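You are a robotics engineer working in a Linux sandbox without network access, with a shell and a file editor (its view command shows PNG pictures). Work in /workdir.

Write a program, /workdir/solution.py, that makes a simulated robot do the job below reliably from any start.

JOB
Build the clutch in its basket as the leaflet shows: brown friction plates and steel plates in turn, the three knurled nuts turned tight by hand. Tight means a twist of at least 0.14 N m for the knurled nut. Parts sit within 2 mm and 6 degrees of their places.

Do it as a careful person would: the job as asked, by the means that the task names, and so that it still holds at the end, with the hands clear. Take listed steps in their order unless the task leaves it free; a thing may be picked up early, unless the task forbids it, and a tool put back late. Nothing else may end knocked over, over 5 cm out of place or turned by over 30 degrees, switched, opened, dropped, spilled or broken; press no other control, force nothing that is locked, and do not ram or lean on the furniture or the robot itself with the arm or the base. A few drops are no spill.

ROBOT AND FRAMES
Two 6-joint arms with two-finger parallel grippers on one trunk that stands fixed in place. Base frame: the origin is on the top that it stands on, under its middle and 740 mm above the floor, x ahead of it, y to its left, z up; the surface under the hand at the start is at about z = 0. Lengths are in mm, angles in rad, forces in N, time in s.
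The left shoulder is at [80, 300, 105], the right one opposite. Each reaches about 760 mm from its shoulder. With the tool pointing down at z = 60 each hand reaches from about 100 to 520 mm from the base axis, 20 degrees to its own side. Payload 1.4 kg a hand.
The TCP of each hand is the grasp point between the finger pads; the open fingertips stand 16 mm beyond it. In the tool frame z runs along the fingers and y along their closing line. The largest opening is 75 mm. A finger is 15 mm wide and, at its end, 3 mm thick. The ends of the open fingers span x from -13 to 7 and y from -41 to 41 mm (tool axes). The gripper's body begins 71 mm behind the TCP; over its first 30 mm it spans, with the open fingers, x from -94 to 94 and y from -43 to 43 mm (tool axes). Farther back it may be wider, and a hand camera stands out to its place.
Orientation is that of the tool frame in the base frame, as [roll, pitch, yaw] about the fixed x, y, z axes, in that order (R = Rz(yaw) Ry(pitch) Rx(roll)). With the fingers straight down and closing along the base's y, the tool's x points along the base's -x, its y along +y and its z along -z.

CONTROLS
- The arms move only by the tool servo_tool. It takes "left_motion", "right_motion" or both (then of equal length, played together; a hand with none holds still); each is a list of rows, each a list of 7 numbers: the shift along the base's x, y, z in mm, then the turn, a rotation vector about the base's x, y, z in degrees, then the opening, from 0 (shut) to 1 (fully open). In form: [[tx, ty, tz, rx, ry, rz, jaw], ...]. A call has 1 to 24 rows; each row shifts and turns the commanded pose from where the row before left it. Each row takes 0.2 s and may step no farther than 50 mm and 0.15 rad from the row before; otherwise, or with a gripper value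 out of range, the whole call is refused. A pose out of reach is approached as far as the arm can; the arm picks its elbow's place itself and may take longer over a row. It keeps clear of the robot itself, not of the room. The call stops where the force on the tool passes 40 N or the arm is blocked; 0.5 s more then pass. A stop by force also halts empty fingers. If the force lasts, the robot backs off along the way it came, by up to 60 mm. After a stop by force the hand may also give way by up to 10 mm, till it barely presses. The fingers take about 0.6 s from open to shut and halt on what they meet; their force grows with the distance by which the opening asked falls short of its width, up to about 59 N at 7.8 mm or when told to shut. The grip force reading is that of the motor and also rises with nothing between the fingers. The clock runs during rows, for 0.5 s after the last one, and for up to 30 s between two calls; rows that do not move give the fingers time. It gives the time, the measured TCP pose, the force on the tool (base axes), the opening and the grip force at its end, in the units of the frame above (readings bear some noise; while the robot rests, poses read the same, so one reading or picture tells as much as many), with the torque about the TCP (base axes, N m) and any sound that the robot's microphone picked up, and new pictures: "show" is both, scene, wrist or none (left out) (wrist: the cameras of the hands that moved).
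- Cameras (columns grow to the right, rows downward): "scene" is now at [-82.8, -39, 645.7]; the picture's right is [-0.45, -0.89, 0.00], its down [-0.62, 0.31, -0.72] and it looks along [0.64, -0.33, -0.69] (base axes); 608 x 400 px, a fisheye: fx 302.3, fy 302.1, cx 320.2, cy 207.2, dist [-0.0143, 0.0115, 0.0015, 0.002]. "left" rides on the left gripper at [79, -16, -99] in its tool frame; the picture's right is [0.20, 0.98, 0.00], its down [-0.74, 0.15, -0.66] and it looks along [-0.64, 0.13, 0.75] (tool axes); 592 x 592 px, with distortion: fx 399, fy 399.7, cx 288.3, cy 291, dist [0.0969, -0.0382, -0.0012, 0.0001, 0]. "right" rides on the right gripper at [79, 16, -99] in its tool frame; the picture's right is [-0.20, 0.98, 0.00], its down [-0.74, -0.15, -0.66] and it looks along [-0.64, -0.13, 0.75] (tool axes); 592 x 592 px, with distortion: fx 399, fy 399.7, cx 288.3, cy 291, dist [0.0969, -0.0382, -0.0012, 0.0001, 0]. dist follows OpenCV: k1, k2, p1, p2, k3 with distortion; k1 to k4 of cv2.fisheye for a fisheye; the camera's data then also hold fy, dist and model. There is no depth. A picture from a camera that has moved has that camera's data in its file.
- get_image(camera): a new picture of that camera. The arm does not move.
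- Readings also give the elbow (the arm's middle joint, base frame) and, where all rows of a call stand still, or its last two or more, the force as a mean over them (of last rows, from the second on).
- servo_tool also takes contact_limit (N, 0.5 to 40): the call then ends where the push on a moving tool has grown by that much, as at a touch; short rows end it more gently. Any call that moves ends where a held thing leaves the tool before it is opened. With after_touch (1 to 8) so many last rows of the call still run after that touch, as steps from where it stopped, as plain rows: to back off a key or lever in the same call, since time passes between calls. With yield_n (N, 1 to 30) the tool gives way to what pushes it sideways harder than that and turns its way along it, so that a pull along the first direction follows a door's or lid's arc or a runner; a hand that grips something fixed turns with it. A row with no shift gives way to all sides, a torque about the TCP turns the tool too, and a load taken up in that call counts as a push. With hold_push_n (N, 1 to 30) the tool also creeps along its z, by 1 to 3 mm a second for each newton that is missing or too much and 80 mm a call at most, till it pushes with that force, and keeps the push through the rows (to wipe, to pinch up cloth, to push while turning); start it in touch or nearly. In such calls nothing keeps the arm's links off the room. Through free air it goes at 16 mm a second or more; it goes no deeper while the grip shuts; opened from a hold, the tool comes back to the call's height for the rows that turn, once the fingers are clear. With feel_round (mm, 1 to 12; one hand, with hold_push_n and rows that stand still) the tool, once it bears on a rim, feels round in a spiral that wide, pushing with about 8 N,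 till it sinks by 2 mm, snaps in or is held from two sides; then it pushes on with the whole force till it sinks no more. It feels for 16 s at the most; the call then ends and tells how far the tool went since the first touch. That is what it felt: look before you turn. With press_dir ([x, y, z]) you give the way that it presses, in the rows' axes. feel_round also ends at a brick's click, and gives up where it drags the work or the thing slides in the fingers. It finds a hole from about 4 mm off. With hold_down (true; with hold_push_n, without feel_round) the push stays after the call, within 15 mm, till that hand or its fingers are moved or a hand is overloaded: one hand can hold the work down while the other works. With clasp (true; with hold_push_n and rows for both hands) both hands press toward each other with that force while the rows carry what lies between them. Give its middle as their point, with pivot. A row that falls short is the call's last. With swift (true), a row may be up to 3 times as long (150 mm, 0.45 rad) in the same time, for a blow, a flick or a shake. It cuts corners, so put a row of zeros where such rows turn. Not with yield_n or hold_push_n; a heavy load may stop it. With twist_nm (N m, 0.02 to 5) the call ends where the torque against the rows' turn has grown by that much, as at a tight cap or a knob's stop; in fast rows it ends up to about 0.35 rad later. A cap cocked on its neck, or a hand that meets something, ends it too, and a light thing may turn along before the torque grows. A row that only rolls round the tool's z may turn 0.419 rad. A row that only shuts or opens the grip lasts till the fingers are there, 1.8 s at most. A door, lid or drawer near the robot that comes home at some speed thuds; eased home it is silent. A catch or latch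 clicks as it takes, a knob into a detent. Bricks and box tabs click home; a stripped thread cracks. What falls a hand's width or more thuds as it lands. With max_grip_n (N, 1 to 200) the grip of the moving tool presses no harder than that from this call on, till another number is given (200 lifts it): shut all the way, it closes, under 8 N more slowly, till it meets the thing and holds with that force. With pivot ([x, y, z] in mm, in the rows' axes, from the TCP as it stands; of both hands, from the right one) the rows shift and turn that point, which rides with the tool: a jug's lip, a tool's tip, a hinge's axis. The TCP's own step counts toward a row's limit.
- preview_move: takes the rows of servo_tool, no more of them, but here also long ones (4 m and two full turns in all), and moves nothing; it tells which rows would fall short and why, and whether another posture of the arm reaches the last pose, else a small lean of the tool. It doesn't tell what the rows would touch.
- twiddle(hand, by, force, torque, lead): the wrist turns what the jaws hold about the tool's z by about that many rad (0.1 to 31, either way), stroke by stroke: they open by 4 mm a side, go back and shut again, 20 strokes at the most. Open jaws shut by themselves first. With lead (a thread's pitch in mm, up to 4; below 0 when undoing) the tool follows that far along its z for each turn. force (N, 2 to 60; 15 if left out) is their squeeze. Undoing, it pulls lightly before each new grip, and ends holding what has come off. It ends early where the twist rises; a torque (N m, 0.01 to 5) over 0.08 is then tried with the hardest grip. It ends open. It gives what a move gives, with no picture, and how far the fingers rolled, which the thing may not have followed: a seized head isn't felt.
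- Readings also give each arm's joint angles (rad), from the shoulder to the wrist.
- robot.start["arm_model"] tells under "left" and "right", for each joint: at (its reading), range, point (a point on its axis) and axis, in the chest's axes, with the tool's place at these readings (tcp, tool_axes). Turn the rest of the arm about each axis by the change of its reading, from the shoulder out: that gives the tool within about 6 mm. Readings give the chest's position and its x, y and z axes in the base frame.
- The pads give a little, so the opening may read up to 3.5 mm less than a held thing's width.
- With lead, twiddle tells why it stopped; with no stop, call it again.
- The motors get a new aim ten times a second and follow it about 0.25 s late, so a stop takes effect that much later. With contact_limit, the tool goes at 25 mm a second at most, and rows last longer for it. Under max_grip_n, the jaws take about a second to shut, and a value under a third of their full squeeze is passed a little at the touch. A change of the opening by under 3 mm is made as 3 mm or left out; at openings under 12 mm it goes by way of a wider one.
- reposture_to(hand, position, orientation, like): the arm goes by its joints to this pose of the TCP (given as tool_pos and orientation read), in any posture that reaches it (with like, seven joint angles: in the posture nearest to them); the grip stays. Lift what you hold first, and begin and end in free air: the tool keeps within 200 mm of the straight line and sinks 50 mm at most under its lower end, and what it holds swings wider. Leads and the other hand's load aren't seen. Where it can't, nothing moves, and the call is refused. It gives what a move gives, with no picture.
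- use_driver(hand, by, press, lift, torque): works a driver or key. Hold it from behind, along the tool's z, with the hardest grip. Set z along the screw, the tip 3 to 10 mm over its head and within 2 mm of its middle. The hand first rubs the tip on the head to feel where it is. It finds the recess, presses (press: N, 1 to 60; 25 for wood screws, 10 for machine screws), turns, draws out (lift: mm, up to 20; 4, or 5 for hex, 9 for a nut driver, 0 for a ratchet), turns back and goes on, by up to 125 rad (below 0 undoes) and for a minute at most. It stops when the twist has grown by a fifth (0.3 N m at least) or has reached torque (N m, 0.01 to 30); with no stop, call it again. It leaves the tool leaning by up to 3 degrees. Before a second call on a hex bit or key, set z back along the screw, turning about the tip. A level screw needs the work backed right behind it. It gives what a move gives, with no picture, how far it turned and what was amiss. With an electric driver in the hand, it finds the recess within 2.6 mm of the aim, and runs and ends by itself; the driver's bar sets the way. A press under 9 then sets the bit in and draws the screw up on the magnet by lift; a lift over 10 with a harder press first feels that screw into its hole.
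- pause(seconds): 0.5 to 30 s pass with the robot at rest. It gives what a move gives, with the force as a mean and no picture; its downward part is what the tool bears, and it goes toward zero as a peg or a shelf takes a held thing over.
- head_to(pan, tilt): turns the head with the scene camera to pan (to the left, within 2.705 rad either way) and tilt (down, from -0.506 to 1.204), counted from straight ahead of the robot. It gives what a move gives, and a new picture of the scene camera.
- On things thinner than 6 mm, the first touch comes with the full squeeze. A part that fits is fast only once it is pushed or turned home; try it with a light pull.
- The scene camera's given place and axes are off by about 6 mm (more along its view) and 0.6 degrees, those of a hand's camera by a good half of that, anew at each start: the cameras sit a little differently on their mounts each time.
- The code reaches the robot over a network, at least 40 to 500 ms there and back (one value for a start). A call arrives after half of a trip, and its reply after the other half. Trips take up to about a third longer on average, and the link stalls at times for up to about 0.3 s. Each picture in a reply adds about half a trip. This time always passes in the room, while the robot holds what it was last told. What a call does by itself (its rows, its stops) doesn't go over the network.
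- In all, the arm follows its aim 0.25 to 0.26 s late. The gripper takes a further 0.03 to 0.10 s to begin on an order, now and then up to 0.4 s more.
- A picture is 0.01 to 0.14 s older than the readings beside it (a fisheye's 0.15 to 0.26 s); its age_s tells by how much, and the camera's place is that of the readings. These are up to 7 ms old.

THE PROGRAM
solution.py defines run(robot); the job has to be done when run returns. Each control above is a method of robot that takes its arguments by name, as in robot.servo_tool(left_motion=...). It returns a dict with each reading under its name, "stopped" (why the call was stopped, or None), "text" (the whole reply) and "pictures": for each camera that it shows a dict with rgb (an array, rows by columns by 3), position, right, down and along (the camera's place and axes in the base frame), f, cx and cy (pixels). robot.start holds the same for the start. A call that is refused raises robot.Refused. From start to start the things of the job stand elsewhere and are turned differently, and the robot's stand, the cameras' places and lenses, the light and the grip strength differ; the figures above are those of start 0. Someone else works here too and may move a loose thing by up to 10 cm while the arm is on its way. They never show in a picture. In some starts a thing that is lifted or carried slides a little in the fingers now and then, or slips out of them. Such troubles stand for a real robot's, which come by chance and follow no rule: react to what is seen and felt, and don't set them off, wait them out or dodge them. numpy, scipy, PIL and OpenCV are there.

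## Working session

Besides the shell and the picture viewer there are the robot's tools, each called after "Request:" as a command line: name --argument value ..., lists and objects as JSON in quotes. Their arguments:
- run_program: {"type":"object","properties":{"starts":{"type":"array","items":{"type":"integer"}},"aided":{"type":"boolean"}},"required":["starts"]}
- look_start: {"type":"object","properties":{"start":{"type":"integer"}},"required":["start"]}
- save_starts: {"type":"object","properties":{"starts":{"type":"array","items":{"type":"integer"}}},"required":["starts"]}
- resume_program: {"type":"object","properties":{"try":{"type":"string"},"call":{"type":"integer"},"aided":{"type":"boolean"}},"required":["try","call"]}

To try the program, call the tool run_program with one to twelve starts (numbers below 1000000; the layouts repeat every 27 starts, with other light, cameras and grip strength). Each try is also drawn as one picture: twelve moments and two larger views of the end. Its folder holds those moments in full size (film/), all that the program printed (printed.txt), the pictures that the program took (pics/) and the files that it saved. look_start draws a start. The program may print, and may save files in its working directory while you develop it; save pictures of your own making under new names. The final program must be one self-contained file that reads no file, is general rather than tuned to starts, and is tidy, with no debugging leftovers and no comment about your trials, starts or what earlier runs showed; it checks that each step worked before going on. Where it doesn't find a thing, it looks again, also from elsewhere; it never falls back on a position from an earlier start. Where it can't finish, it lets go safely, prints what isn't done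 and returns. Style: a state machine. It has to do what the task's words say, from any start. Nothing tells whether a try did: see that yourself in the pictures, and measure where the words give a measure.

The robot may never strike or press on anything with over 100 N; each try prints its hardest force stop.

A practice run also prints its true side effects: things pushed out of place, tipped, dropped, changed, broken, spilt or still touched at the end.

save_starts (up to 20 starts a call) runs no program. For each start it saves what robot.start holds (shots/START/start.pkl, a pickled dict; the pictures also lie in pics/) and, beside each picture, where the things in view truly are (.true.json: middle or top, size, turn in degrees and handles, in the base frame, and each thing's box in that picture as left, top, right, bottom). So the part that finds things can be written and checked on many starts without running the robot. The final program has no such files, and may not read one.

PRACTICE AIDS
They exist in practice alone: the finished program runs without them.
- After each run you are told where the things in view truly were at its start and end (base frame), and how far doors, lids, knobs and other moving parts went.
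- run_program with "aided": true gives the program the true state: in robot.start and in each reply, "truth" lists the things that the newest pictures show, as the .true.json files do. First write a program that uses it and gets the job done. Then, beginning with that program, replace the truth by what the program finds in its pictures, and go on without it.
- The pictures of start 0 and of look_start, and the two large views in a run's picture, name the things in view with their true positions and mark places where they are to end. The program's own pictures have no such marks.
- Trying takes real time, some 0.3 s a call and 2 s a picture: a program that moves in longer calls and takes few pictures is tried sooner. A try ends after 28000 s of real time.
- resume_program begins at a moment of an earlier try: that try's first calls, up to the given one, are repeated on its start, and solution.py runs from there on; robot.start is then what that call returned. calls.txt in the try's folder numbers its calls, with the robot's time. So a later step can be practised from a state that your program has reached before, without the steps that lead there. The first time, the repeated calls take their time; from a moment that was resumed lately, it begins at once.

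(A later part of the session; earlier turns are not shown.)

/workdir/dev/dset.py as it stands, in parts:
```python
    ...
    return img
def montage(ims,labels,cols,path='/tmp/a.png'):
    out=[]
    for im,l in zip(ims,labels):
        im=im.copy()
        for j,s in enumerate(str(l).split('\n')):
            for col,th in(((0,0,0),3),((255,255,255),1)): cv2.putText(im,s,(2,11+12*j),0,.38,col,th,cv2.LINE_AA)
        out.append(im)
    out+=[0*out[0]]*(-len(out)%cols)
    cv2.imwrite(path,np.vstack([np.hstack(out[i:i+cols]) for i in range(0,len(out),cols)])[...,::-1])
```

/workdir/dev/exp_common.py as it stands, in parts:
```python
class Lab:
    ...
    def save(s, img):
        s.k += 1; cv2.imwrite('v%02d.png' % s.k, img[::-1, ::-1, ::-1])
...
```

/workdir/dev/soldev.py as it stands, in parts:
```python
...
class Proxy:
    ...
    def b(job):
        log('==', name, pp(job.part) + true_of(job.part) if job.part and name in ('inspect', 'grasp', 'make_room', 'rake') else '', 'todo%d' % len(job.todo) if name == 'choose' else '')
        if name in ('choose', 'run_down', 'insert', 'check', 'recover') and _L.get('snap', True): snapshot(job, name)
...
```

View /workdir/runs/027_start410/film.png

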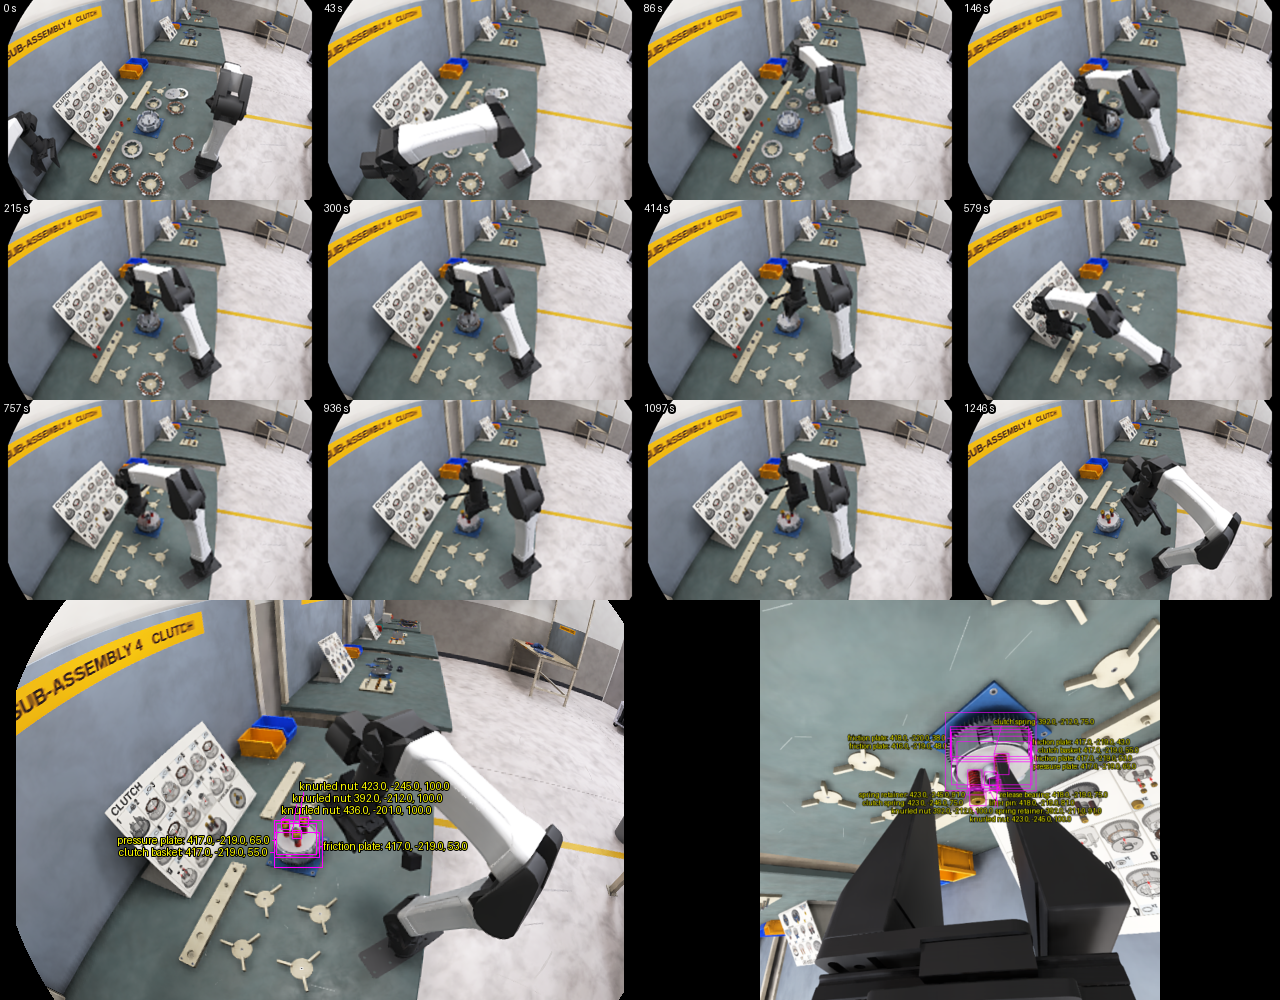

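```bash
cd /workdir && cat > dev/ends.py <<'E'
"""ends.py RUNPREFIX: last wrist picture and the end view of each start"""
import sys,glob,numpy as np,cv2
from PIL import Image
ims=[]
for d in sorted(glob.glob('/workdir/runs/%s_start*'%sys.argv[1])):
    f=max(glob.glob(d+'/pics/*_right.png'),key=lambda f:int(f.split('/')[-1].split('_')[0]))
    a=np.array(Image.open(f).convert('RGB'))[::-1,::-1][200:560,116:476].copy()
    cv2.putText(a,d.split('start')[-1],(5,20),0,.7,(255,255,0),2);ims.append(a)
while len(ims)%4: ims.append(0*ims[0])
Image.fromarray(np.vstack([np.hstack(ims[i:i+4]) for i in range(0,len(ims),4)])).save('/tmp/a.png')
ims=[]
for d in sorted(glob.glob('/workdir/runs/%s_start*'%sys.argv[1])):
    a=np.array(Image.open(d+'/film.png').convert('RGB'))[600:,16:500].copy()
    cv2.putText(a,d.split('start')[-1],(5,20),0,.7,(255,255,0),2);ims.append(a)
while len(ims)%3: ims.append(0*ims[0])
Image.fromarray(np.vstack([np.hstack(ims[i:i+3]) for i in range(0,len(ims),3)])).save('/tmp/b.png')
E
python dev/ends.py 027; head -c 1500 runs/027_start406/calls.txt; tail -n 25 runs/027_start406/calls.txt | cut -c1-260
```

```text
1 5.0 s servo_tool
2 7.3 s servo_tool
3 8.1 s servo_tool
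4 11.3 s servo_tool
5 12.1 s servo_tool
6 15.5 s servo_tool
7 16.3 s servo_tool
8 18.9 s servo_tool
9 19.7 s servo_tool
10 29.0 s servo_tool
11 29.8 s servo_tool
12 41.7 s servo_tool
13 42.5 s servo_tool
14 50.0 s servo_tool
15 51.1 s servo_tool
16 52.0 s servo_tool
17 56.1 s servo_tool
18 56.9 s servo_tool
19 61.2 s servo_tool
20 62.0 s servo_tool
21 73.7 s servo_tool
22 74.5 s servo_tool
23 80.7 s servo_tool
24 81.5 s servo_tool
25 92.2 s servo_tool
26 93.0 s servo_tool
27 102.6 s servo_tool
28 103.4 s servo_tool
29 108.1 s servo_tool
30 108.9 s servo_tool
31 119.5 s servo_tool
32 120.3 s servo_tool
33 128.4 s servo_tool
34 129.2 s servo_tool
35 130.4 s servo_tool
36 131.2 s servo_tool
37 132.0 s servo_tool
38 137.6 s servo_tool
39 139.6 s servo_tool
40 140.4 s servo_tool
41 143.5 s servo_tool
42 144.3 s servo_tool
43 146.2 s servo_tool
44 147.0 s servo_tool
45 148.6 s servo_tool
46 149.4 s servo_tool
47 150.8 s servo_tool
48 152.6 s servo_tool
49 153.4 s servo_tool
50 157.1 s servo_tool
51 157.9 s servo_tool
52 161.1 s servo_tool
53 162.3 s servo_tool
54 163.3 s servo_tool
55 165.3 s servo_tool
56 166.1 s servo_tool
57 169.1 s servo_tool
58 169.9 s servo_tool
59 171.8 s servo_tool
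60 172.6 s servo_tool
61 174.2 s servo_tool
62 174.9 s servo_tool
63 176.3 s servo_tool
64 178.1 s servo_tool
65 179.0 s servo_tool
66 183.0 s servo_tool
67 188.2 s servo_tool
68 189.0 s servo_tool
69 194.3 s servo_tool
70 195.1 s servo_too579 1126.2 s servo_tool
580 1127.1 s servo_tool
581 1127.9 s servo_tool
582 1128.7 s servo_tool
583 1129.5 s servo_tool
584 1130.3 s servo_tool
585 1131.7 s servo_tool
586 1132.7 s servo_tool
587 1133.5 s servo_tool
588 1134.4 s servo_tool
589 1135.2 s servo_tool
590 1136.0 s servo_tool
591 1136.8 s servo_tool
592 1137.6 s servo_tool
593 1138.4 s servo_tool
594 1139.2 s servo_tool
595 1140.0 s servo_tool
596 1140.8 s servo_tool
597 1141.6 s servo_tool
598 1142.4 s servo_tool
599 1143.2 s servo_tool
600 1144.0 s servo_tool
601 1145.0 s servo_tool
602 1146.2 s servo_tool
603 1147.8 s servo_tool
```

View /tmp/a.png

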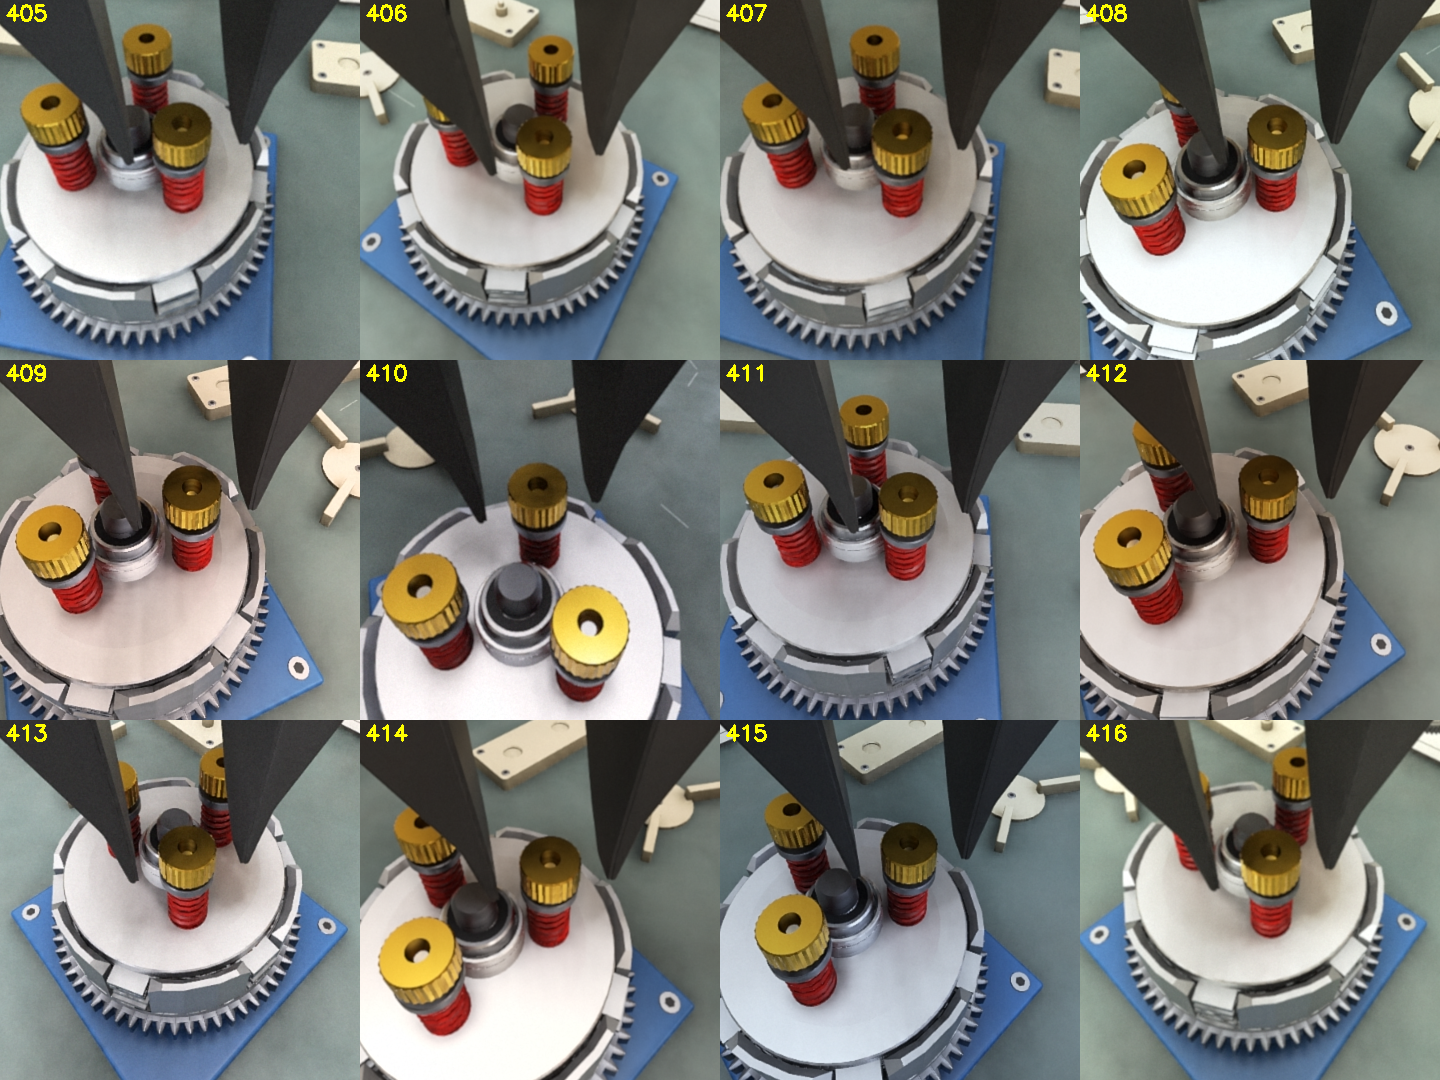

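View /tmp/b.png

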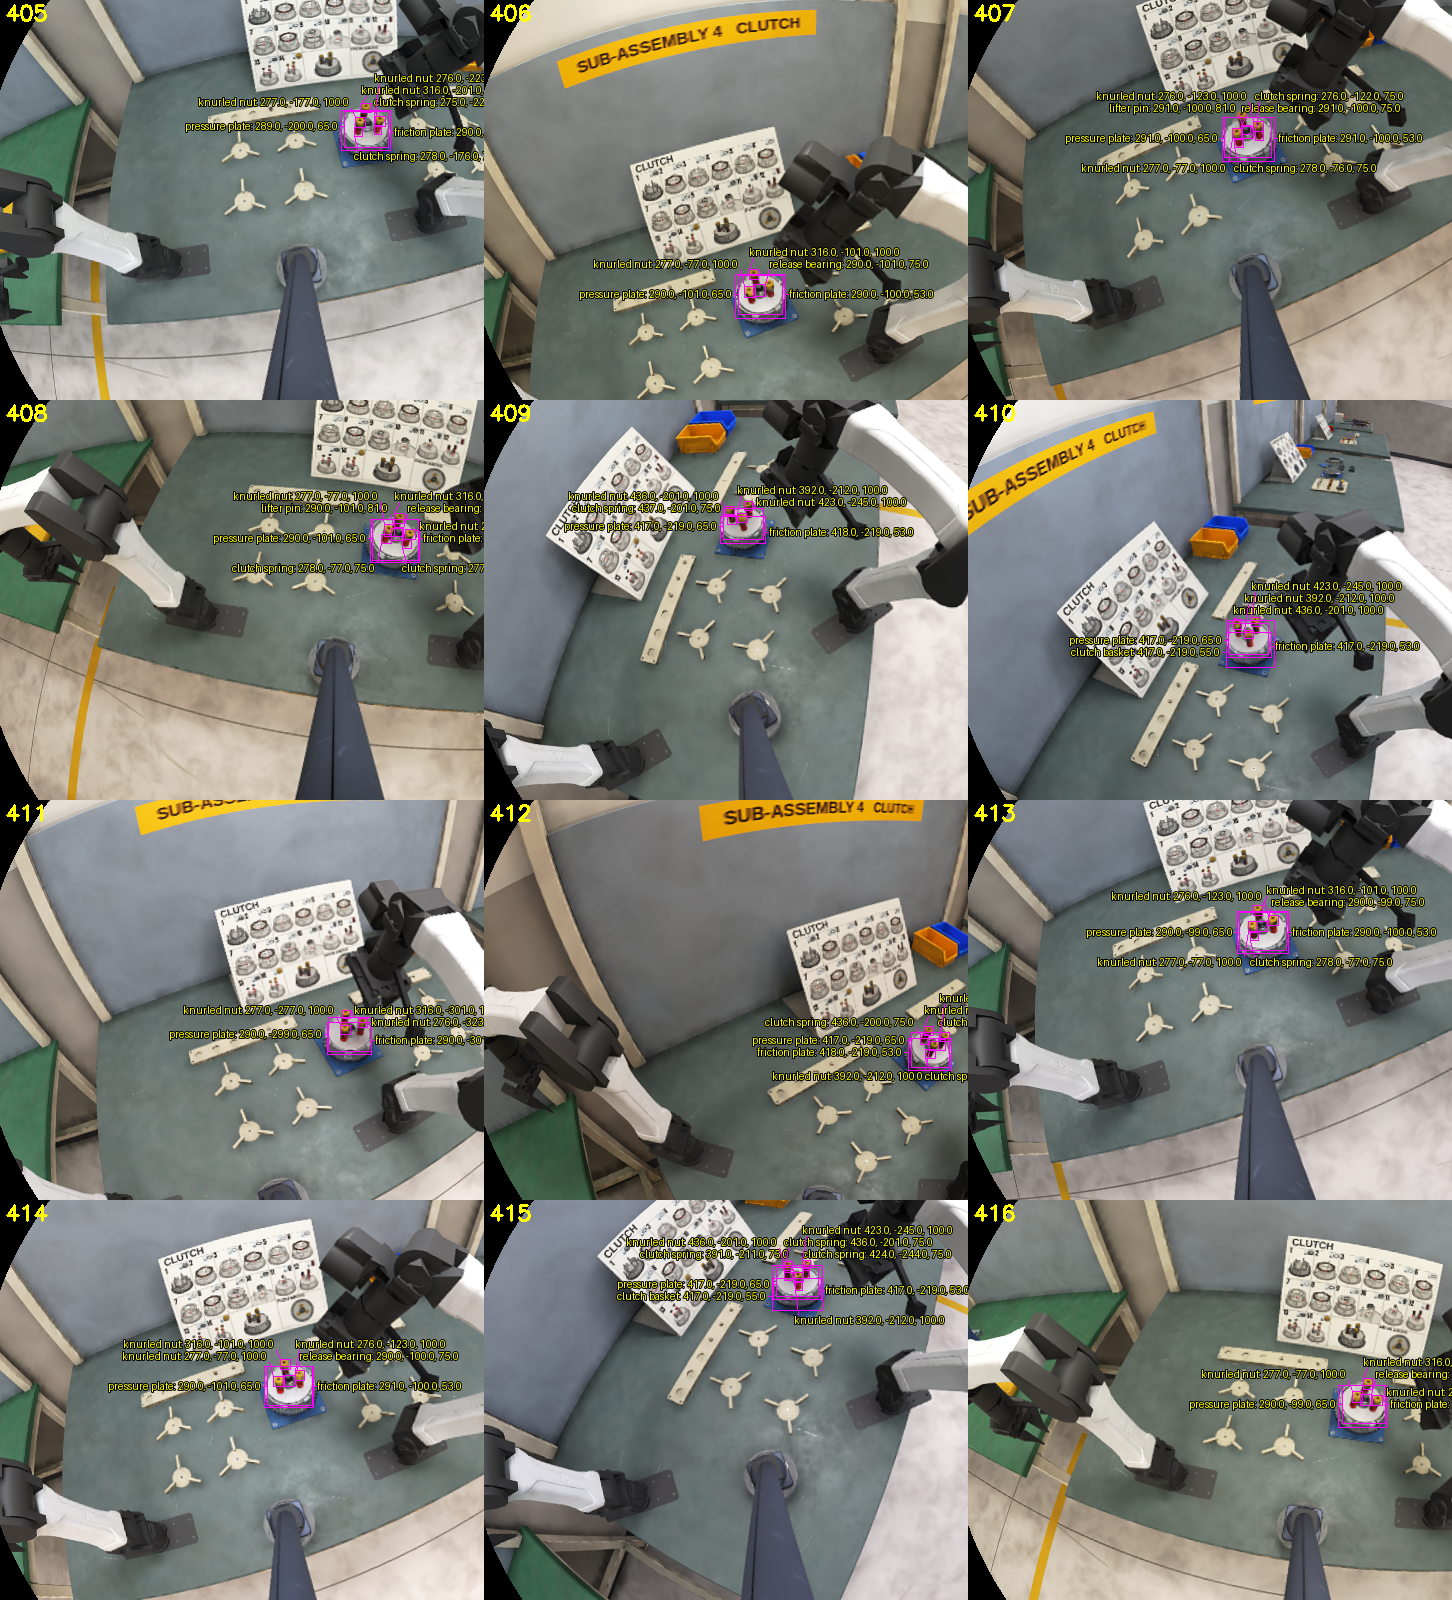

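Request:
run_program --starts '[417,418,419,420,421,422,423,424,425,426,427,428]' --aided false

```text
start 417: the program ran to its end; ended at 1179 s after 625 calls; force stops 0; side effects: none; picture: runs/028_start417/film.png
truly, at the start (base frame, mm): friction plate middle [180.0, 65.0, 14.0], turned -90.0 degrees; steel clutch plate middle [180.0, -405.0, 13.0], turned -86.0 degrees; friction plate middle [181.0, -268.0, 26.0], turned -98.0 degrees; steel clutch plate middle [320.0, 65.0, 13.0], turned -78.0 degrees; friction plate middle [180.0, 205.0, 14.0], turned -102.0 degrees; steel clutch plate middle [320.0, -265.0, 13.0], turned -70.0 degrees; friction plate middle [320.0, 205.0, 14.0], turned -108.0 degrees; pressure plate middle [259.0, -329.0, 19.0], turned 69.0 degrees; release bearing middle [407.0, -271.0, 17.0], turned -157.0 degrees; clutch spring middle [535.0, 273.0, 14.0], turned -65.0 degrees; spring retainer middle [425.0, 115.0, 22.0], turned -90.0 degrees; clutch spring middle [473.0, 4.0, 14.0], turned 84.0 degrees; clutch spring middle [463.0, 350.0, 14.0], turned -54.0 degrees; knurled nut middle [404.0, -181.0, 9.0], turned -29.0 degrees; knurled nut middle [333.0, -238.0, 12.0], turned 165.0 degrees; knurled nut middle [521.0, -297.0, 7.0], turned 177.0 degrees
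truly, at the end (base frame, mm): friction plate middle [290.0, -100.0, 38.0], turned -151.0 degrees; friction plate middle [290.0, -99.0, 53.0], turned -152.0 degrees; friction plate middle [290.0, -100.0, 43.0], turned -92.0 degrees; steel clutch plate middle [290.0, -100.0, 50.0], turned -92.0 degrees; friction plate middle [290.0, -100.0, 48.0], turned -151.0 degrees; pressure plate middle [289.0, -100.0, 65.0], turned 28.0 degrees; release bearing middle [290.0, -100.0, 75.0], turned -167.0 degrees; lifter pin middle [290.0, -100.0, 81.0], turned 87.0 degrees; clutch spring middle [278.0, -77.0, 75.0], turned -125.0 degrees; spring retainer middle [317.0, -100.0, 91.0], turned -131.0 degrees; clutch spring middle [317.0, -101.0, 75.0], turned -175.0 degrees; spring retainer middle [276.0, -123.0, 91.0], turned 155.0 degrees; clutch spring middle [276.0, -122.0, 75.0], turned -142.0 degrees; spring retainer middle [277.0, -77.0, 91.0], turned -149.0 degrees; knurled nut middle [276.0, -123.0, 100.0], turned -82.0 degrees; knurled nut middle [316.0, -101.0, 100.0], turned -29.0 degrees
Trouble: the fingers did not get round the steel plate
Trouble: the fingers did not get round the friction plate

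start 418: the program ran to its end; ended at 999 s after 580 calls; force stops 0; side effects: none; picture: runs/028_start418/film.png
truly, at the start (base frame, mm): friction plate middle [121.0, -113.0, 2.0], turned -120.0 degrees; steel clutch plate middle [180.0, -455.0, 13.0], turned -86.0 degrees; friction plate middle [180.0, -315.0, 14.0], turned -96.0 degrees; steel clutch plate middle [320.0, 15.0, 13.0], turned -78.0 degrees; friction plate middle [180.0, 155.0, 14.0], turned -102.0 degrees; steel clutch plate middle [320.0, -314.0, 13.0], turned -70.0 degrees; friction plate middle [320.0, 155.0, 14.0], turned -108.0 degrees; pressure plate middle [313.0, -414.0, 22.0], turned -80.0 degrees; release bearing middle [303.0, -556.0, 5.0], turned 106.0 degrees; lifter pin middle [412.0, -203.0, 10.0], turned -166.0 degrees; clutch spring middle [405.0, -144.0, 14.0], turned -64.0 degrees; clutch spring middle [452.0, -87.0, 14.0], turned -70.0 degrees; clutch spring middle [484.0, 124.0, 14.0], turned 139.0 degrees; knurled nut middle [468.0, -147.0, 7.0], turned -121.0 degrees; knurled nut middle [461.0, -298.0, 7.0], turned -177.0 degrees; knurled nut middle [465.0, -422.0, 7.0], turned 140.0 degrees
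truly, at the end (base frame, mm): friction plate middle [290.0, -151.0, 43.0], turned -151.0 degrees; friction plate middle [290.0, -150.0, 53.0], turned -92.0 degrees; friction plate middle [290.0, -151.0, 38.0], turned -92.0 degrees; friction plate middle [290.0, -151.0, 48.0], turned 149.0 degrees; pressure plate middle [290.0, -150.0, 65.0], turned -92.0 degrees; release bearing middle [290.0, -150.0, 75.0], turned 156.0 degrees; lifter pin middle [290.0, -149.0, 81.0], turned 180.0 degrees; clutch spring middle [317.0, -150.0, 75.0], turned -75.0 degrees; spring retainer middle [276.0, -172.0, 91.0], turned 131.0 degrees; clutch spring middle [278.0, -126.0, 75.0], turned -47.0 degrees; spring retainer middle [278.0, -127.0, 91.0], turned -141.0 degrees; clutch spring middle [277.0, -172.0, 75.0], turned 122.0 degrees; spring retainer middle [316.0, -151.0, 91.0], turned -115.0 degrees; knurled nut middle [276.0, -173.0, 100.0], turned -168.0 degrees; knurled nut middle [316.0, -151.0, 100.0], turned -142.0 degrees; knurled nut middle [277.0, -127.0, 100.0], turned -162.0 degrees

start 419: the program ran to its end; ended at 1181 s after 677 calls; force stops 0; side effects: none; picture: runs/028_start419/film.png
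truly, at the start (base frame, mm): friction plate middle [257.0, -304.0, 2.0], turned -42.0 degrees; steel clutch plate middle [555.0, -513.0, 13.0], turned -41.0 degrees; friction plate middle [456.0, -414.0, 14.0], turned -51.0 degrees; steel clutch plate middle [322.0, -81.0, 13.0], turned -33.0 degrees; friction plate middle [124.0, -81.0, 14.0], turned -57.0 degrees; steel clutch plate middle [555.0, -315.0, 13.0], turned -25.0 degrees; friction plate middle [226.0, 21.0, 14.0], turned -62.0 degrees; pressure plate middle [613.0, -483.0, 19.0], turned 166.0 degrees; lifter pin middle [759.0, -298.0, 10.0], turned 174.0 degrees; clutch spring middle [85.0, 29.0, 14.0], turned -98.0 degrees; clutch spring middle [399.0, 59.0, 14.0], turned -89.0 degrees; clutch spring middle [316.0, 228.0, 14.0], turned -157.0 degrees; knurled nut middle [571.0, -152.0, 7.0], turned 85.0 degrees; knurled nut middle [749.0, -242.0, 7.0], turned -68.0 degrees; clutch basket middle [417.0, -219.0, 55.0], turned -45.0 degrees; leaflet middle [635.0, 13.0, 133.0], turned -47.0 degrees
truly, at the end (base frame, mm): friction plate middle [416.0, -219.0, 53.0], turned -167.0 degrees; friction plate middle [418.0, -219.0, 43.0], turned -106.0 degrees; friction plate middle [417.0, -220.0, 48.0], turned -167.0 degrees; friction plate middle [417.0, -219.0, 38.0], turned -167.0 degrees; pressure plate middle [417.0, -220.0, 65.0], turned -167.0 degrees; release bearing middle [416.0, -220.0, 75.0], turned 32.0 degrees; lifter pin middle [416.0, -220.0, 81.0], turned -164.0 degrees; clutch spring middle [436.0, -202.0, 75.0], turned 25.0 degrees; spring retainer middle [437.0, -201.0, 91.0], turned -36.0 degrees; clutch spring middle [391.0, -211.0, 75.0], turned -137.0 degrees; spring retainer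 middle [392.0, -212.0, 91.0], turned 2.0 degrees; clutch spring middle [424.0, -245.0, 75.0], turned 85.0 degrees; spring retainer middle [423.0, -245.0, 91.0], turned 75.0 degrees; knurled nut middle [392.0, -212.0, 100.0], turned 176.0 degrees; knurled nut middle [436.0, -201.0, 100.0], turned -23.0 degrees; knurled nut middle [423.0, -245.0, 100.0], turned -60.0 degrees

start 420: the program ran to its end; ended at 1468 s after 659 calls; force stops 0; side effects: none; picture: runs/028_start420/film.png
truly, at the start (base frame, mm): friction plate middle [225.0, -319.0, 2.0], turned -78.0 degrees; steel clutch plate middle [555.0, -513.0, 13.0], turned -41.0 degrees; friction plate middle [456.0, -414.0, 14.0], turned -51.0 degrees; steel clutch plate middle [322.0, -81.0, 13.0], turned -33.0 degrees; friction plate middle [124.0, -81.0, 14.0], turned -57.0 degrees; steel clutch plate middle [555.0, -315.0, 13.0], turned -25.0 degrees; friction plate middle [223.0, 18.0, 14.0], turned -63.0 degrees; pressure plate middle [628.0, -416.0, 21.0], turned 47.0 degrees; release bearing middle [551.0, -372.0, 13.0], turned -145.0 degrees; lifter pin middle [577.0, -110.0, 10.0], turned 134.0 degrees; clutch spring middle [334.0, 152.0, 14.0], turned -18.0 degrees; clutch spring middle [367.0, 110.0, 14.0], turned -5.0 degrees; clutch spring middle [123.0, 108.0, 14.0], turned -148.0 degrees; knurled nut middle [744.0, -220.0, 7.0], turned 10.0 degrees; clutch basket middle [417.0, -219.0, 55.0], turned -45.0 degrees; leaflet middle [629.0, 21.0, 133.0], turned -47.0 degrees
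truly, at the end (base frame, mm): friction plate middle [417.0, -219.0, 53.0], turned 13.0 degrees; friction plate middle [417.0, -219.0, 43.0], turned 14.0 degrees; friction plate middle [418.0, -219.0, 48.0], turned -47.0 degrees; friction plate middle [417.0, -219.0, 38.0], turned -107.0 degrees; pressure plate middle [417.0, -219.0, 65.0], turned 73.0 degrees; release bearing middle [417.0, -219.0, 75.0], turned -8.0 degrees; lifter pin middle [416.0, -219.0, 81.0], turned 116.0 degrees; clutch spring middle [423.0, -245.0, 75.0], turned -117.0 degrees; spring retainer middle [391.0, -212.0, 91.0], turned -112.0 degrees; clutch spring middle [392.0, -212.0, 75.0], turned 43.0 degrees; spring retainer middle [437.0, -201.0, 91.0], turned -68.0 degrees; spring retainer middle [423.0, -245.0, 91.0], turned -151.0 degrees; knurled nut middle [436.0, -201.0, 100.0], turned -20.0 degrees; knurled nut middle [392.0, -212.0, 100.0], turned -87.0 degrees; knurled nut middle [423.0, -245.0, 100.0], turned 29.0 degrees; clutch basket middle [417.0, -219.0, 55.0], turned -47.0 degrees
Trouble: the fingers did not get round the spring
Trouble: the fingers did not get round the spring

start 421: the program ran to its end; ended at 1185 s after 657 calls; force stops 0; side effects: none; picture: runs/028_start421/film.png
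truly, at the start (base frame, mm): friction plate middle [250.0, -333.0, 2.0], turned -45.0 degrees; steel clutch plate middle [555.0, -513.0, 13.0], turned -41.0 degrees; friction plate middle [456.0, -414.0, 14.0], turned -51.0 degrees; steel clutch plate middle [320.0, -80.0, 13.0], turned -38.0 degrees; friction plate middle [124.0, -81.0, 14.0], turned -57.0 degrees; steel clutch plate middle [555.0, -315.0, 13.0], turned -25.0 degrees; friction plate middle [223.0, 18.0, 14.0], turned -63.0 degrees; pressure plate middle [626.0, -486.0, 23.0], turned 158.0 degrees; release bearing middle [497.0, -503.0, 13.0], turned -87.0 degrees; clutch spring middle [196.0, 154.0, 14.0], turned -132.0 degrees; clutch spring middle [155.0, 126.0, 14.0], turned -115.0 degrees; clutch spring middle [477.0, -95.0, 14.0], turned -63.0 degrees; leaflet middle [623.0, 19.0, 133.0], turned -44.0 degrees
truly, at the end (base frame, mm): friction plate middle [417.0, -219.0, 53.0], turned 13.0 degrees; friction plate middle [418.0, -220.0, 43.0], turned -107.0 degrees; friction plate middle [417.0, -219.0, 48.0], turned -107.0 degrees; friction plate middle [418.0, -219.0, 38.0], turned -47.0 degrees; pressure plate middle [417.0, -219.0, 65.0], turned -167.0 degrees; release bearing middle [417.0, -219.0, 75.0], turned -70.0 degrees; lifter pin middle [417.0, -218.0, 81.0], turned 136.0 degrees; clutch spring middle [423.0, -245.0, 75.0], turned 26.0 degrees; spring retainer middle [392.0, -211.0, 91.0], turned -37.0 degrees; clutch spring middle [392.0, -211.0, 75.0], turned -167.0 degrees; spring retainer middle [423.0, -245.0, 91.0], turned -30.0 degrees; knurled nut middle [436.0, -201.0, 100.0], turned 128.0 degrees; knurled nut middle [392.0, -212.0, 100.0], turned -151.0 degrees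; knurled nut middle [423.0, -245.0, 100.0], turned 26.0 degrees; clutch basket middle [417.0, -219.0, 55.0], turned -47.0 degrees
Trouble: the fingers did not get round the pressure plate
Trouble: the fingers did not get round the steel plate

start 422: the program ran to its end; ended at 1223 s after 634 calls; force stops 0; side effects: none; picture: runs/028_start422/film.png
truly, at the start (base frame, mm): friction plate middle [180.0, 65.0, 14.0], turned -90.0 degrees; steel clutch plate middle [180.0, -405.0, 13.0], turned -86.0 degrees; friction plate middle [180.0, -265.0, 14.0], turned -96.0 degrees; steel clutch plate middle [320.0, 65.0, 13.0], turned -78.0 degrees; friction plate middle [180.0, 205.0, 14.0], turned -102.0 degrees; steel clutch plate middle [320.0, -265.0, 13.0], turned -70.0 degrees; friction plate middle [320.0, 205.0, 14.0], turned -108.0 degrees; pressure plate middle [282.0, -346.0, 21.0], turned 170.0 degrees; clutch spring middle [284.0, 337.0, 14.0], turned 43.0 degrees; clutch spring middle [494.0, 183.0, 14.0], turned 163.0 degrees; clutch spring middle [457.0, -42.0, 14.0], turned -10.0 degrees; knurled nut middle [416.0, -131.0, 7.0], turned 16.0 degrees; knurled nut middle [466.0, -321.0, 7.0], turned 124.0 degrees; knurled nut middle [404.0, -297.0, 19.0], turned -26.0 degrees; clutch basket middle [290.0, -100.0, 55.0], turned -90.0 degrees; leaflet middle [602.0, -92.0, 133.0], turned -90.0 degrees
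truly, at the end (base frame, mm): friction plate middle [290.0, -99.0, 38.0], turned -152.0 degrees; friction plate middle [290.0, -101.0, 48.0], turned -92.0 degrees; friction plate middle [290.0, -101.0, 43.0], turned -152.0 degrees; steel clutch plate middle [290.0, -101.0, 50.0], turned -92.0 degrees; friction plate middle [290.0, -99.0, 53.0], turned -92.0 degrees; pressure plate middle [289.0, -99.0, 65.0], turned 148.0 degrees; release bearing middle [290.0, -99.0, 75.0], turned 57.0 degrees; lifter pin middle [290.0, -100.0, 81.0], turned -84.0 degrees; clutch spring middle [276.0, -122.0, 75.0], turned -66.0 degrees; spring retainer middle [278.0, -76.0, 91.0], turned -82.0 degrees; clutch spring middle [278.0, -76.0, 75.0], turned 115.0 degrees; spring retainer middle [276.0, -122.0, 91.0], turned 20.0 degrees; clutch spring middle [317.0, -101.0, 75.0], turned -101.0 degrees; spring retainer middle [316.0, -101.0, 91.0], turned -44.0 degrees; knurled nut middle [277.0, -77.0, 100.0], turned 37.0 degrees; knurled nut middle [276.0, -123.0, 100.0], turned -165.0 degrees
Trouble: the steel plate is not in the fingers as it should be
Trouble: the fingers did not get round the steel plate

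start 423: the program ran to its end; ended at 1108 s after 579 calls; force stops 0; side effects: none; picture: runs/028_start423/film.png
truly, at the start (base frame, mm): friction plate middle [180.0, 15.0, 14.0], turned -90.0 degrees; steel clutch plate middle [180.0, -455.0, 13.0], turned -86.0 degrees; friction plate middle [180.0, -315.0, 14.0], turned -96.0 degrees; steel clutch plate middle [320.0, 15.0, 13.0], turned -78.0 degrees; friction plate middle [180.0, 155.0, 14.0], turned -102.0 degrees; steel clutch plate middle [320.0, -315.0, 13.0], turned -70.0 degrees; friction plate middle [320.0, 155.0, 14.0], turned -108.0 degrees; pressure plate middle [326.0, -548.0, 10.0], turned 14.0 degrees; release bearing middle [452.0, -164.0, 5.0], turned -89.0 degrees; lifter pin middle [389.0, -220.0, 10.0], turned 54.0 degrees; clutch spring middle [475.0, 68.0, 14.0], turned -145.0 degrees; clutch spring middle [460.0, 275.0, 14.0], turned -37.0 degrees; clutch spring middle [401.0, -102.0, 14.0], turned -96.0 degrees; knurled nut middle [379.0, -272.0, 7.0], turned -94.0 degrees; knurled nut middle [462.0, -337.0, 7.0], turned -76.0 degrees; knurled nut middle [367.0, -372.0, 7.0], turned 16.0 degrees
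truly, at the end (base frame, mm): friction plate middle [290.0, -150.0, 38.0], turned -91.0 degrees; friction plate middle [290.0, -150.0, 53.0], turned -91.0 degrees; friction plate middle [289.0, -150.0, 43.0], turned -91.0 degrees; friction plate middle [290.0, -151.0, 48.0], turned 149.0 degrees; pressure plate middle [291.0, -150.0, 65.0], turned 28.0 degrees; release bearing middle [291.0, -150.0, 75.0], turned -152.0 degrees; lifter pin middle [291.0, -150.0, 81.0], turned 40.0 degrees; clutch spring middle [278.0, -126.0, 75.0], turned 180.0 degrees; spring retainer middle [277.0, -172.0, 91.0], turned 130.0 degrees; clutch spring middle [277.0, -173.0, 75.0], turned -130.0 degrees; spring retainer middle [278.0, -127.0, 91.0], turned -156.0 degrees; clutch spring middle [317.0, -150.0, 75.0], turned -99.0 degrees; spring retainer middle [317.0, -150.0, 91.0], turned -145.0 degrees; knurled nut middle [316.0, -151.0, 100.0], turned -63.0 degrees; knurled nut middle [276.0, -173.0, 100.0], turned 46.0 degrees; knurled nut middle [277.0, -127.0, 100.0], turned 75.0 degrees

start 424: the program ran to its end; ended at 2103 s after 1041 calls; force stops 0; side effects: none; picture: runs/028_start424/film.png
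truly, at the start (base frame, mm): friction plate middle [220.0, -232.0, 3.0], turned -52.0 degrees; steel clutch plate middle [555.0, -513.0, 13.0], turned -41.0 degrees; friction plate middle [456.0, -415.0, 14.0], turned -51.0 degrees; steel clutch plate middle [322.0, -81.0, 13.0], turned -33.0 degrees; friction plate middle [124.0, -81.0, 14.0], turned -57.0 degrees; steel clutch plate middle [555.0, -315.0, 13.0], turned -25.0 degrees; friction plate middle [223.0, 18.0, 14.0], turned -63.0 degrees; pressure plate middle [730.0, -433.0, 16.0], turned 47.0 degrees; release bearing middle [331.0, -410.0, 5.0], turned -152.0 degrees; lifter pin middle [795.0, -350.0, 7.0], turned 136.0 degrees; clutch spring middle [147.0, 148.0, 14.0], turned 99.0 degrees; clutch spring middle [74.0, 108.0, 14.0], turned -48.0 degrees; clutch spring middle [316.0, 170.0, 14.0], turned -89.0 degrees; knurled nut middle [679.0, -274.0, 19.0], turned 152.0 degrees; knurled nut middle [758.0, -247.0, 7.0], turned 58.0 degrees; clutch basket middle [417.0, -219.0, 55.0], turned -45.0 degrees
truly, at the end (base frame, mm): friction plate middle [417.0, -218.0, 48.0], turned -107.0 degrees; friction plate middle [417.0, -219.0, 53.0], turned 14.0 degrees; friction plate middle [417.0, -220.0, 43.0], turned -107.0 degrees; friction plate middle [417.0, -219.0, 38.0], turned -47.0 degrees; pressure plate middle [417.0, -219.0, 65.0], turned 73.0 degrees; release bearing middle [417.0, -218.0, 75.0], turned -88.0 degrees; lifter pin middle [416.0, -218.0, 81.0], turned -174.0 degrees; clutch spring middle [391.0, -211.0, 75.0], turned 76.0 degrees; spring retainer middle [392.0, -211.0, 91.0], turned -99.0 degrees; clutch spring middle [423.0, -245.0, 75.0], turned 169.0 degrees; spring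 retainer middle [423.0, -245.0, 91.0], turned -17.0 degrees; knurled nut middle [436.0, -201.0, 100.0], turned 76.0 degrees; knurled nut middle [392.0, -212.0, 100.0], turned 179.0 degrees; knurled nut middle [423.0, -245.0, 100.0], turned 69.0 degrees; clutch basket middle [417.0, -219.0, 55.0], turned -47.0 degrees

start 425: the program ran to its end; ended at 1125 s after 613 calls; force stops 0; side effects: none; picture: runs/028_start425/film.png
truly, at the start (base frame, mm): friction plate middle [180.0, 15.0, 14.0], turned -90.0 degrees; steel clutch plate middle [180.0, -455.0, 13.0], turned -86.0 degrees; friction plate middle [180.0, -315.0, 14.0], turned -96.0 degrees; steel clutch plate middle [320.0, 15.0, 13.0], turned -78.0 degrees; friction plate middle [180.0, 155.0, 14.0], turned -102.0 degrees; steel clutch plate middle [320.0, -315.0, 13.0], turned -70.0 degrees; friction plate middle [320.0, 155.0, 14.0], turned -108.0 degrees; pressure plate middle [312.0, -401.0, 22.0], turned 141.0 degrees; release bearing middle [399.0, -89.0, 5.0], turned -25.0 degrees; clutch spring middle [476.0, 39.0, 14.0], turned -132.0 degrees; clutch spring middle [357.0, 293.0, 14.0], turned 3.0 degrees; clutch spring middle [175.0, -109.0, 14.0], turned 6.0 degrees; knurled nut middle [361.0, -272.0, 10.0], turned 57.0 degrees; knurled nut middle [478.0, -347.0, 7.0], turned 38.0 degrees; knurled nut middle [425.0, -365.0, 17.0], turned -90.0 degrees; clutch basket middle [290.0, -150.0, 55.0], turned -90.0 degrees
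truly, at the end (base frame, mm): friction plate middle [290.0, -151.0, 38.0], turned -152.0 degrees; friction plate middle [289.0, -150.0, 53.0], turned -152.0 degrees; friction plate middle [291.0, -151.0, 43.0], turned -92.0 degrees; steel clutch plate middle [291.0, -151.0, 50.0], turned -62.0 degrees; friction plate middle [290.0, -150.0, 48.0], turned 28.0 degrees; pressure plate middle [290.0, -150.0, 65.0], turned 148.0 degrees; release bearing middle [290.0, -150.0, 75.0], turned -41.0 degrees; lifter pin middle [290.0, -149.0, 81.0], turned -46.0 degrees; clutch spring middle [278.0, -126.0, 75.0], turned -93.0 degrees; spring retainer middle [276.0, -173.0, 91.0], turned -3.0 degrees; clutch spring middle [277.0, -173.0, 75.0], turned -79.0 degrees; spring retainer middle [277.0, -126.0, 91.0], turned -52.0 degrees; clutch spring middle [317.0, -151.0, 75.0], turned -39.0 degrees; spring retainer middle [316.0, -151.0, 91.0], turned -70.0 degrees; knurled nut middle [277.0, -127.0, 100.0], turned 63.0 degrees; knurled nut middle [276.0, -173.0, 100.0], turned 119.0 degrees

start 426: the program ran to its end; ended at 1352 s after 642 calls; force stops 0; side effects: none; picture: runs/028_start426/film.png
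truly, at the start (base frame, mm): friction plate middle [180.0, 65.0, 14.0], turned -90.0 degrees; steel clutch plate middle [180.0, -405.0, 13.0], turned -86.0 degrees; friction plate middle [180.0, -265.0, 14.0], turned -96.0 degrees; steel clutch plate middle [320.0, 65.0, 13.0], turned -78.0 degrees; friction plate middle [180.0, 205.0, 14.0], turned -102.0 degrees; steel clutch plate middle [320.0, -265.0, 13.0], turned -70.0 degrees; friction plate middle [320.0, 205.0, 14.0], turned -108.0 degrees; pressure plate middle [309.0, -348.0, 23.0], turned -113.0 degrees; lifter pin middle [497.0, -524.0, 10.0], turned -160.0 degrees; clutch spring middle [465.0, 8.0, 14.0], turned -59.0 degrees; clutch spring middle [318.0, 336.0, 14.0], turned -34.0 degrees; clutch spring middle [146.0, -80.0, 14.0], turned -62.0 degrees; knurled nut middle [419.0, -147.0, 7.0], turned -93.0 degrees; knurled nut middle [433.0, -226.0, 19.0], turned 81.0 degrees; knurled nut middle [425.0, -315.0, 17.0], turned -90.0 degrees; clutch basket middle [290.0, -100.0, 55.0], turned -90.0 degrees
truly, at the end (base frame, mm): friction plate middle [290.0, -100.0, 38.0], turned -151.0 degrees; friction plate middle [290.0, -100.0, 43.0], turned -151.0 degrees; friction plate middle [290.0, -100.0, 53.0], turned -92.0 degrees; friction plate middle [290.0, -100.0, 48.0], turned -91.0 degrees; pressure plate middle [290.0, -101.0, 65.0], turned -92.0 degrees; release bearing middle [290.0, -100.0, 75.0], turned -67.0 degrees; lifter pin middle [290.0, -100.0, 81.0], turned 105.0 degrees; clutch spring middle [278.0, -76.0, 75.0], turned 98.0 degrees; spring retainer middle [277.0, -123.0, 91.0], turned -102.0 degrees; clutch spring middle [277.0, -123.0, 75.0], turned -123.0 degrees; spring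 retainer middle [316.0, -101.0, 91.0], turned 34.0 degrees; clutch spring middle [316.0, -101.0, 75.0], turned -113.0 degrees; spring retainer middle [277.0, -77.0, 91.0], turned -28.0 degrees; knurled nut middle [276.0, -123.0, 100.0], turned -79.0 degrees; knurled nut middle [277.0, -77.0, 100.0], turned 114.0 degrees; knurled nut middle [316.0, -101.0, 100.0], turned -49.0 degrees
Trouble: the fingers did not get round the friction plate

start 427: the program ran to its end; ended at 1076 s after 585 calls; force stops 0; side effects: none; picture: runs/028_start427/film.png
truly, at the start (base frame, mm): friction plate middle [137.0, -139.0, 2.0], turned -81.0 degrees; steel clutch plate middle [180.0, -505.0, 13.0], turned -86.0 degrees; friction plate middle [180.0, -365.0, 14.0], turned -96.0 degrees; steel clutch plate middle [320.0, -35.0, 13.0], turned -78.0 degrees; friction plate middle [175.0, 104.0, 14.0], turned -104.0 degrees; steel clutch plate middle [320.0, -365.0, 13.0], turned -70.0 degrees; friction plate middle [320.0, 105.0, 14.0], turned -108.0 degrees; pressure plate middle [272.0, -608.0, 10.0], turned -84.0 degrees; clutch spring middle [214.0, 204.0, 14.0], turned 179.0 degrees; clutch spring middle [327.0, 247.0, 14.0], turned -60.0 degrees; clutch spring middle [387.0, 210.0, 14.0], turned 73.0 degrees; knurled nut middle [468.0, -305.0, 7.0], turned 48.0 degrees; knurled nut middle [423.0, -391.0, 19.0], turned -110.0 degrees; clutch basket middle [290.0, -200.0, 55.0], turned -90.0 degrees; leaflet middle [606.0, -222.0, 133.0], turned -91.0 degrees; small spares bin middle [603.0, -650.0, 38.0], turned -89.0 degrees
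truly, at the end (base frame, mm): friction plate middle [291.0, -200.0, 43.0], turned -152.0 degrees; friction plate middle [291.0, -200.0, 53.0], turned -92.0 degrees; friction plate middle [291.0, -199.0, 38.0], turned -151.0 degrees; friction plate middle [290.0, -200.0, 48.0], turned 149.0 degrees; pressure plate middle [291.0, -200.0, 65.0], turned 28.0 degrees; release bearing middle [291.0, -200.0, 75.0], turned 107.0 degrees; lifter pin middle [291.0, -200.0, 81.0], turned -148.0 degrees; clutch spring middle [277.0, -223.0, 75.0], turned 125.0 degrees; spring retainer middle [276.0, -223.0, 91.0], turned 22.0 degrees; clutch spring middle [277.0, -177.0, 75.0], turned -138.0 degrees; spring retainer middle [278.0, -176.0, 91.0], turned 5.0 degrees; clutch spring middle [317.0, -201.0, 75.0], turned 13.0 degrees; spring retainer middle [317.0, -201.0, 91.0], turned -119.0 degrees; knurled nut middle [276.0, -223.0, 100.0], turned -16.0 degrees; knurled nut middle [277.0, -177.0, 100.0], turned -65.0 degrees; knurled nut middle [316.0, -201.0, 100.0], turned 13.0 degrees
Trouble: the fingers did not get round the spring

start 428: the program ran to its end; ended at 1163 s after 612 calls; force stops 0; side effects: none; picture: runs/028_start428/film.png
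truly, at the start (base frame, mm): friction plate middle [180.0, 65.0, 14.0], turned -90.0 degrees; steel clutch plate middle [180.0, -405.0, 13.0], turned -86.0 degrees; friction plate middle [180.0, -265.0, 14.0], turned -96.0 degrees; steel clutch plate middle [320.0, 65.0, 13.0], turned -78.0 degrees; friction plate middle [180.0, 205.0, 14.0], turned -102.0 degrees; steel clutch plate middle [320.0, -265.0, 13.0], turned -70.0 degrees; friction plate middle [320.0, 205.0, 14.0], turned -108.0 degrees; pressure plate middle [285.0, -376.0, 19.0], turned 30.0 degrees; release bearing middle [305.0, -280.0, 14.0], turned 88.0 degrees; clutch spring middle [465.0, 351.0, 14.0], turned 12.0 degrees; clutch spring middle [547.0, 259.0, 14.0], turned 142.0 degrees; clutch spring middle [404.0, -154.0, 14.0], turned 112.0 degrees; knurled nut middle [449.0, -155.0, 7.0], turned 130.0 degrees; knurled nut middle [480.0, -301.0, 7.0], turned -18.0 degrees; knurled nut middle [385.0, -355.0, 7.0], turned -84.0 degrees; clutch basket middle [290.0, -100.0, 55.0], turned -90.0 degrees
truly, at the end (base frame, mm): friction plate middle [290.0, -100.0, 38.0], turned -151.0 degrees; friction plate middle [290.0, -99.0, 53.0], turned -32.0 degrees; friction plate middle [290.0, -99.0, 43.0], turned -92.0 degrees; steel clutch plate middle [291.0, -100.0, 50.0], turned -92.0 degrees; friction plate middle [291.0, -100.0, 48.0], turned -92.0 degrees; pressure plate middle [290.0, -99.0, 65.0], turned 28.0 degrees; release bearing middle [290.0, -99.0, 75.0], turned 61.0 degrees; lifter pin middle [290.0, -100.0, 81.0], turned 139.0 degrees; clutch spring middle [277.0, -122.0, 75.0], turned -83.0 degrees; spring retainer middle [277.0, -77.0, 91.0], turned -96.0 degrees; clutch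 spring middle [278.0, -77.0, 75.0], turned 84.0 degrees; spring retainer middle [276.0, -122.0, 91.0], turned 140.0 degrees; clutch spring middle [317.0, -100.0, 75.0], turned 110.0 degrees; spring retainer middle [317.0, -100.0, 91.0], turned -172.0 degrees; knurled nut middle [277.0, -77.0, 100.0], turned 98.0 degrees; knurled nut middle [276.0, -123.0, 100.0], turned 23.0 degrees
```

```bash
cd /workdir; python dev/ends.py 028; cmp solution.py keep/solution_027.py && echo same
```

```text
same
```

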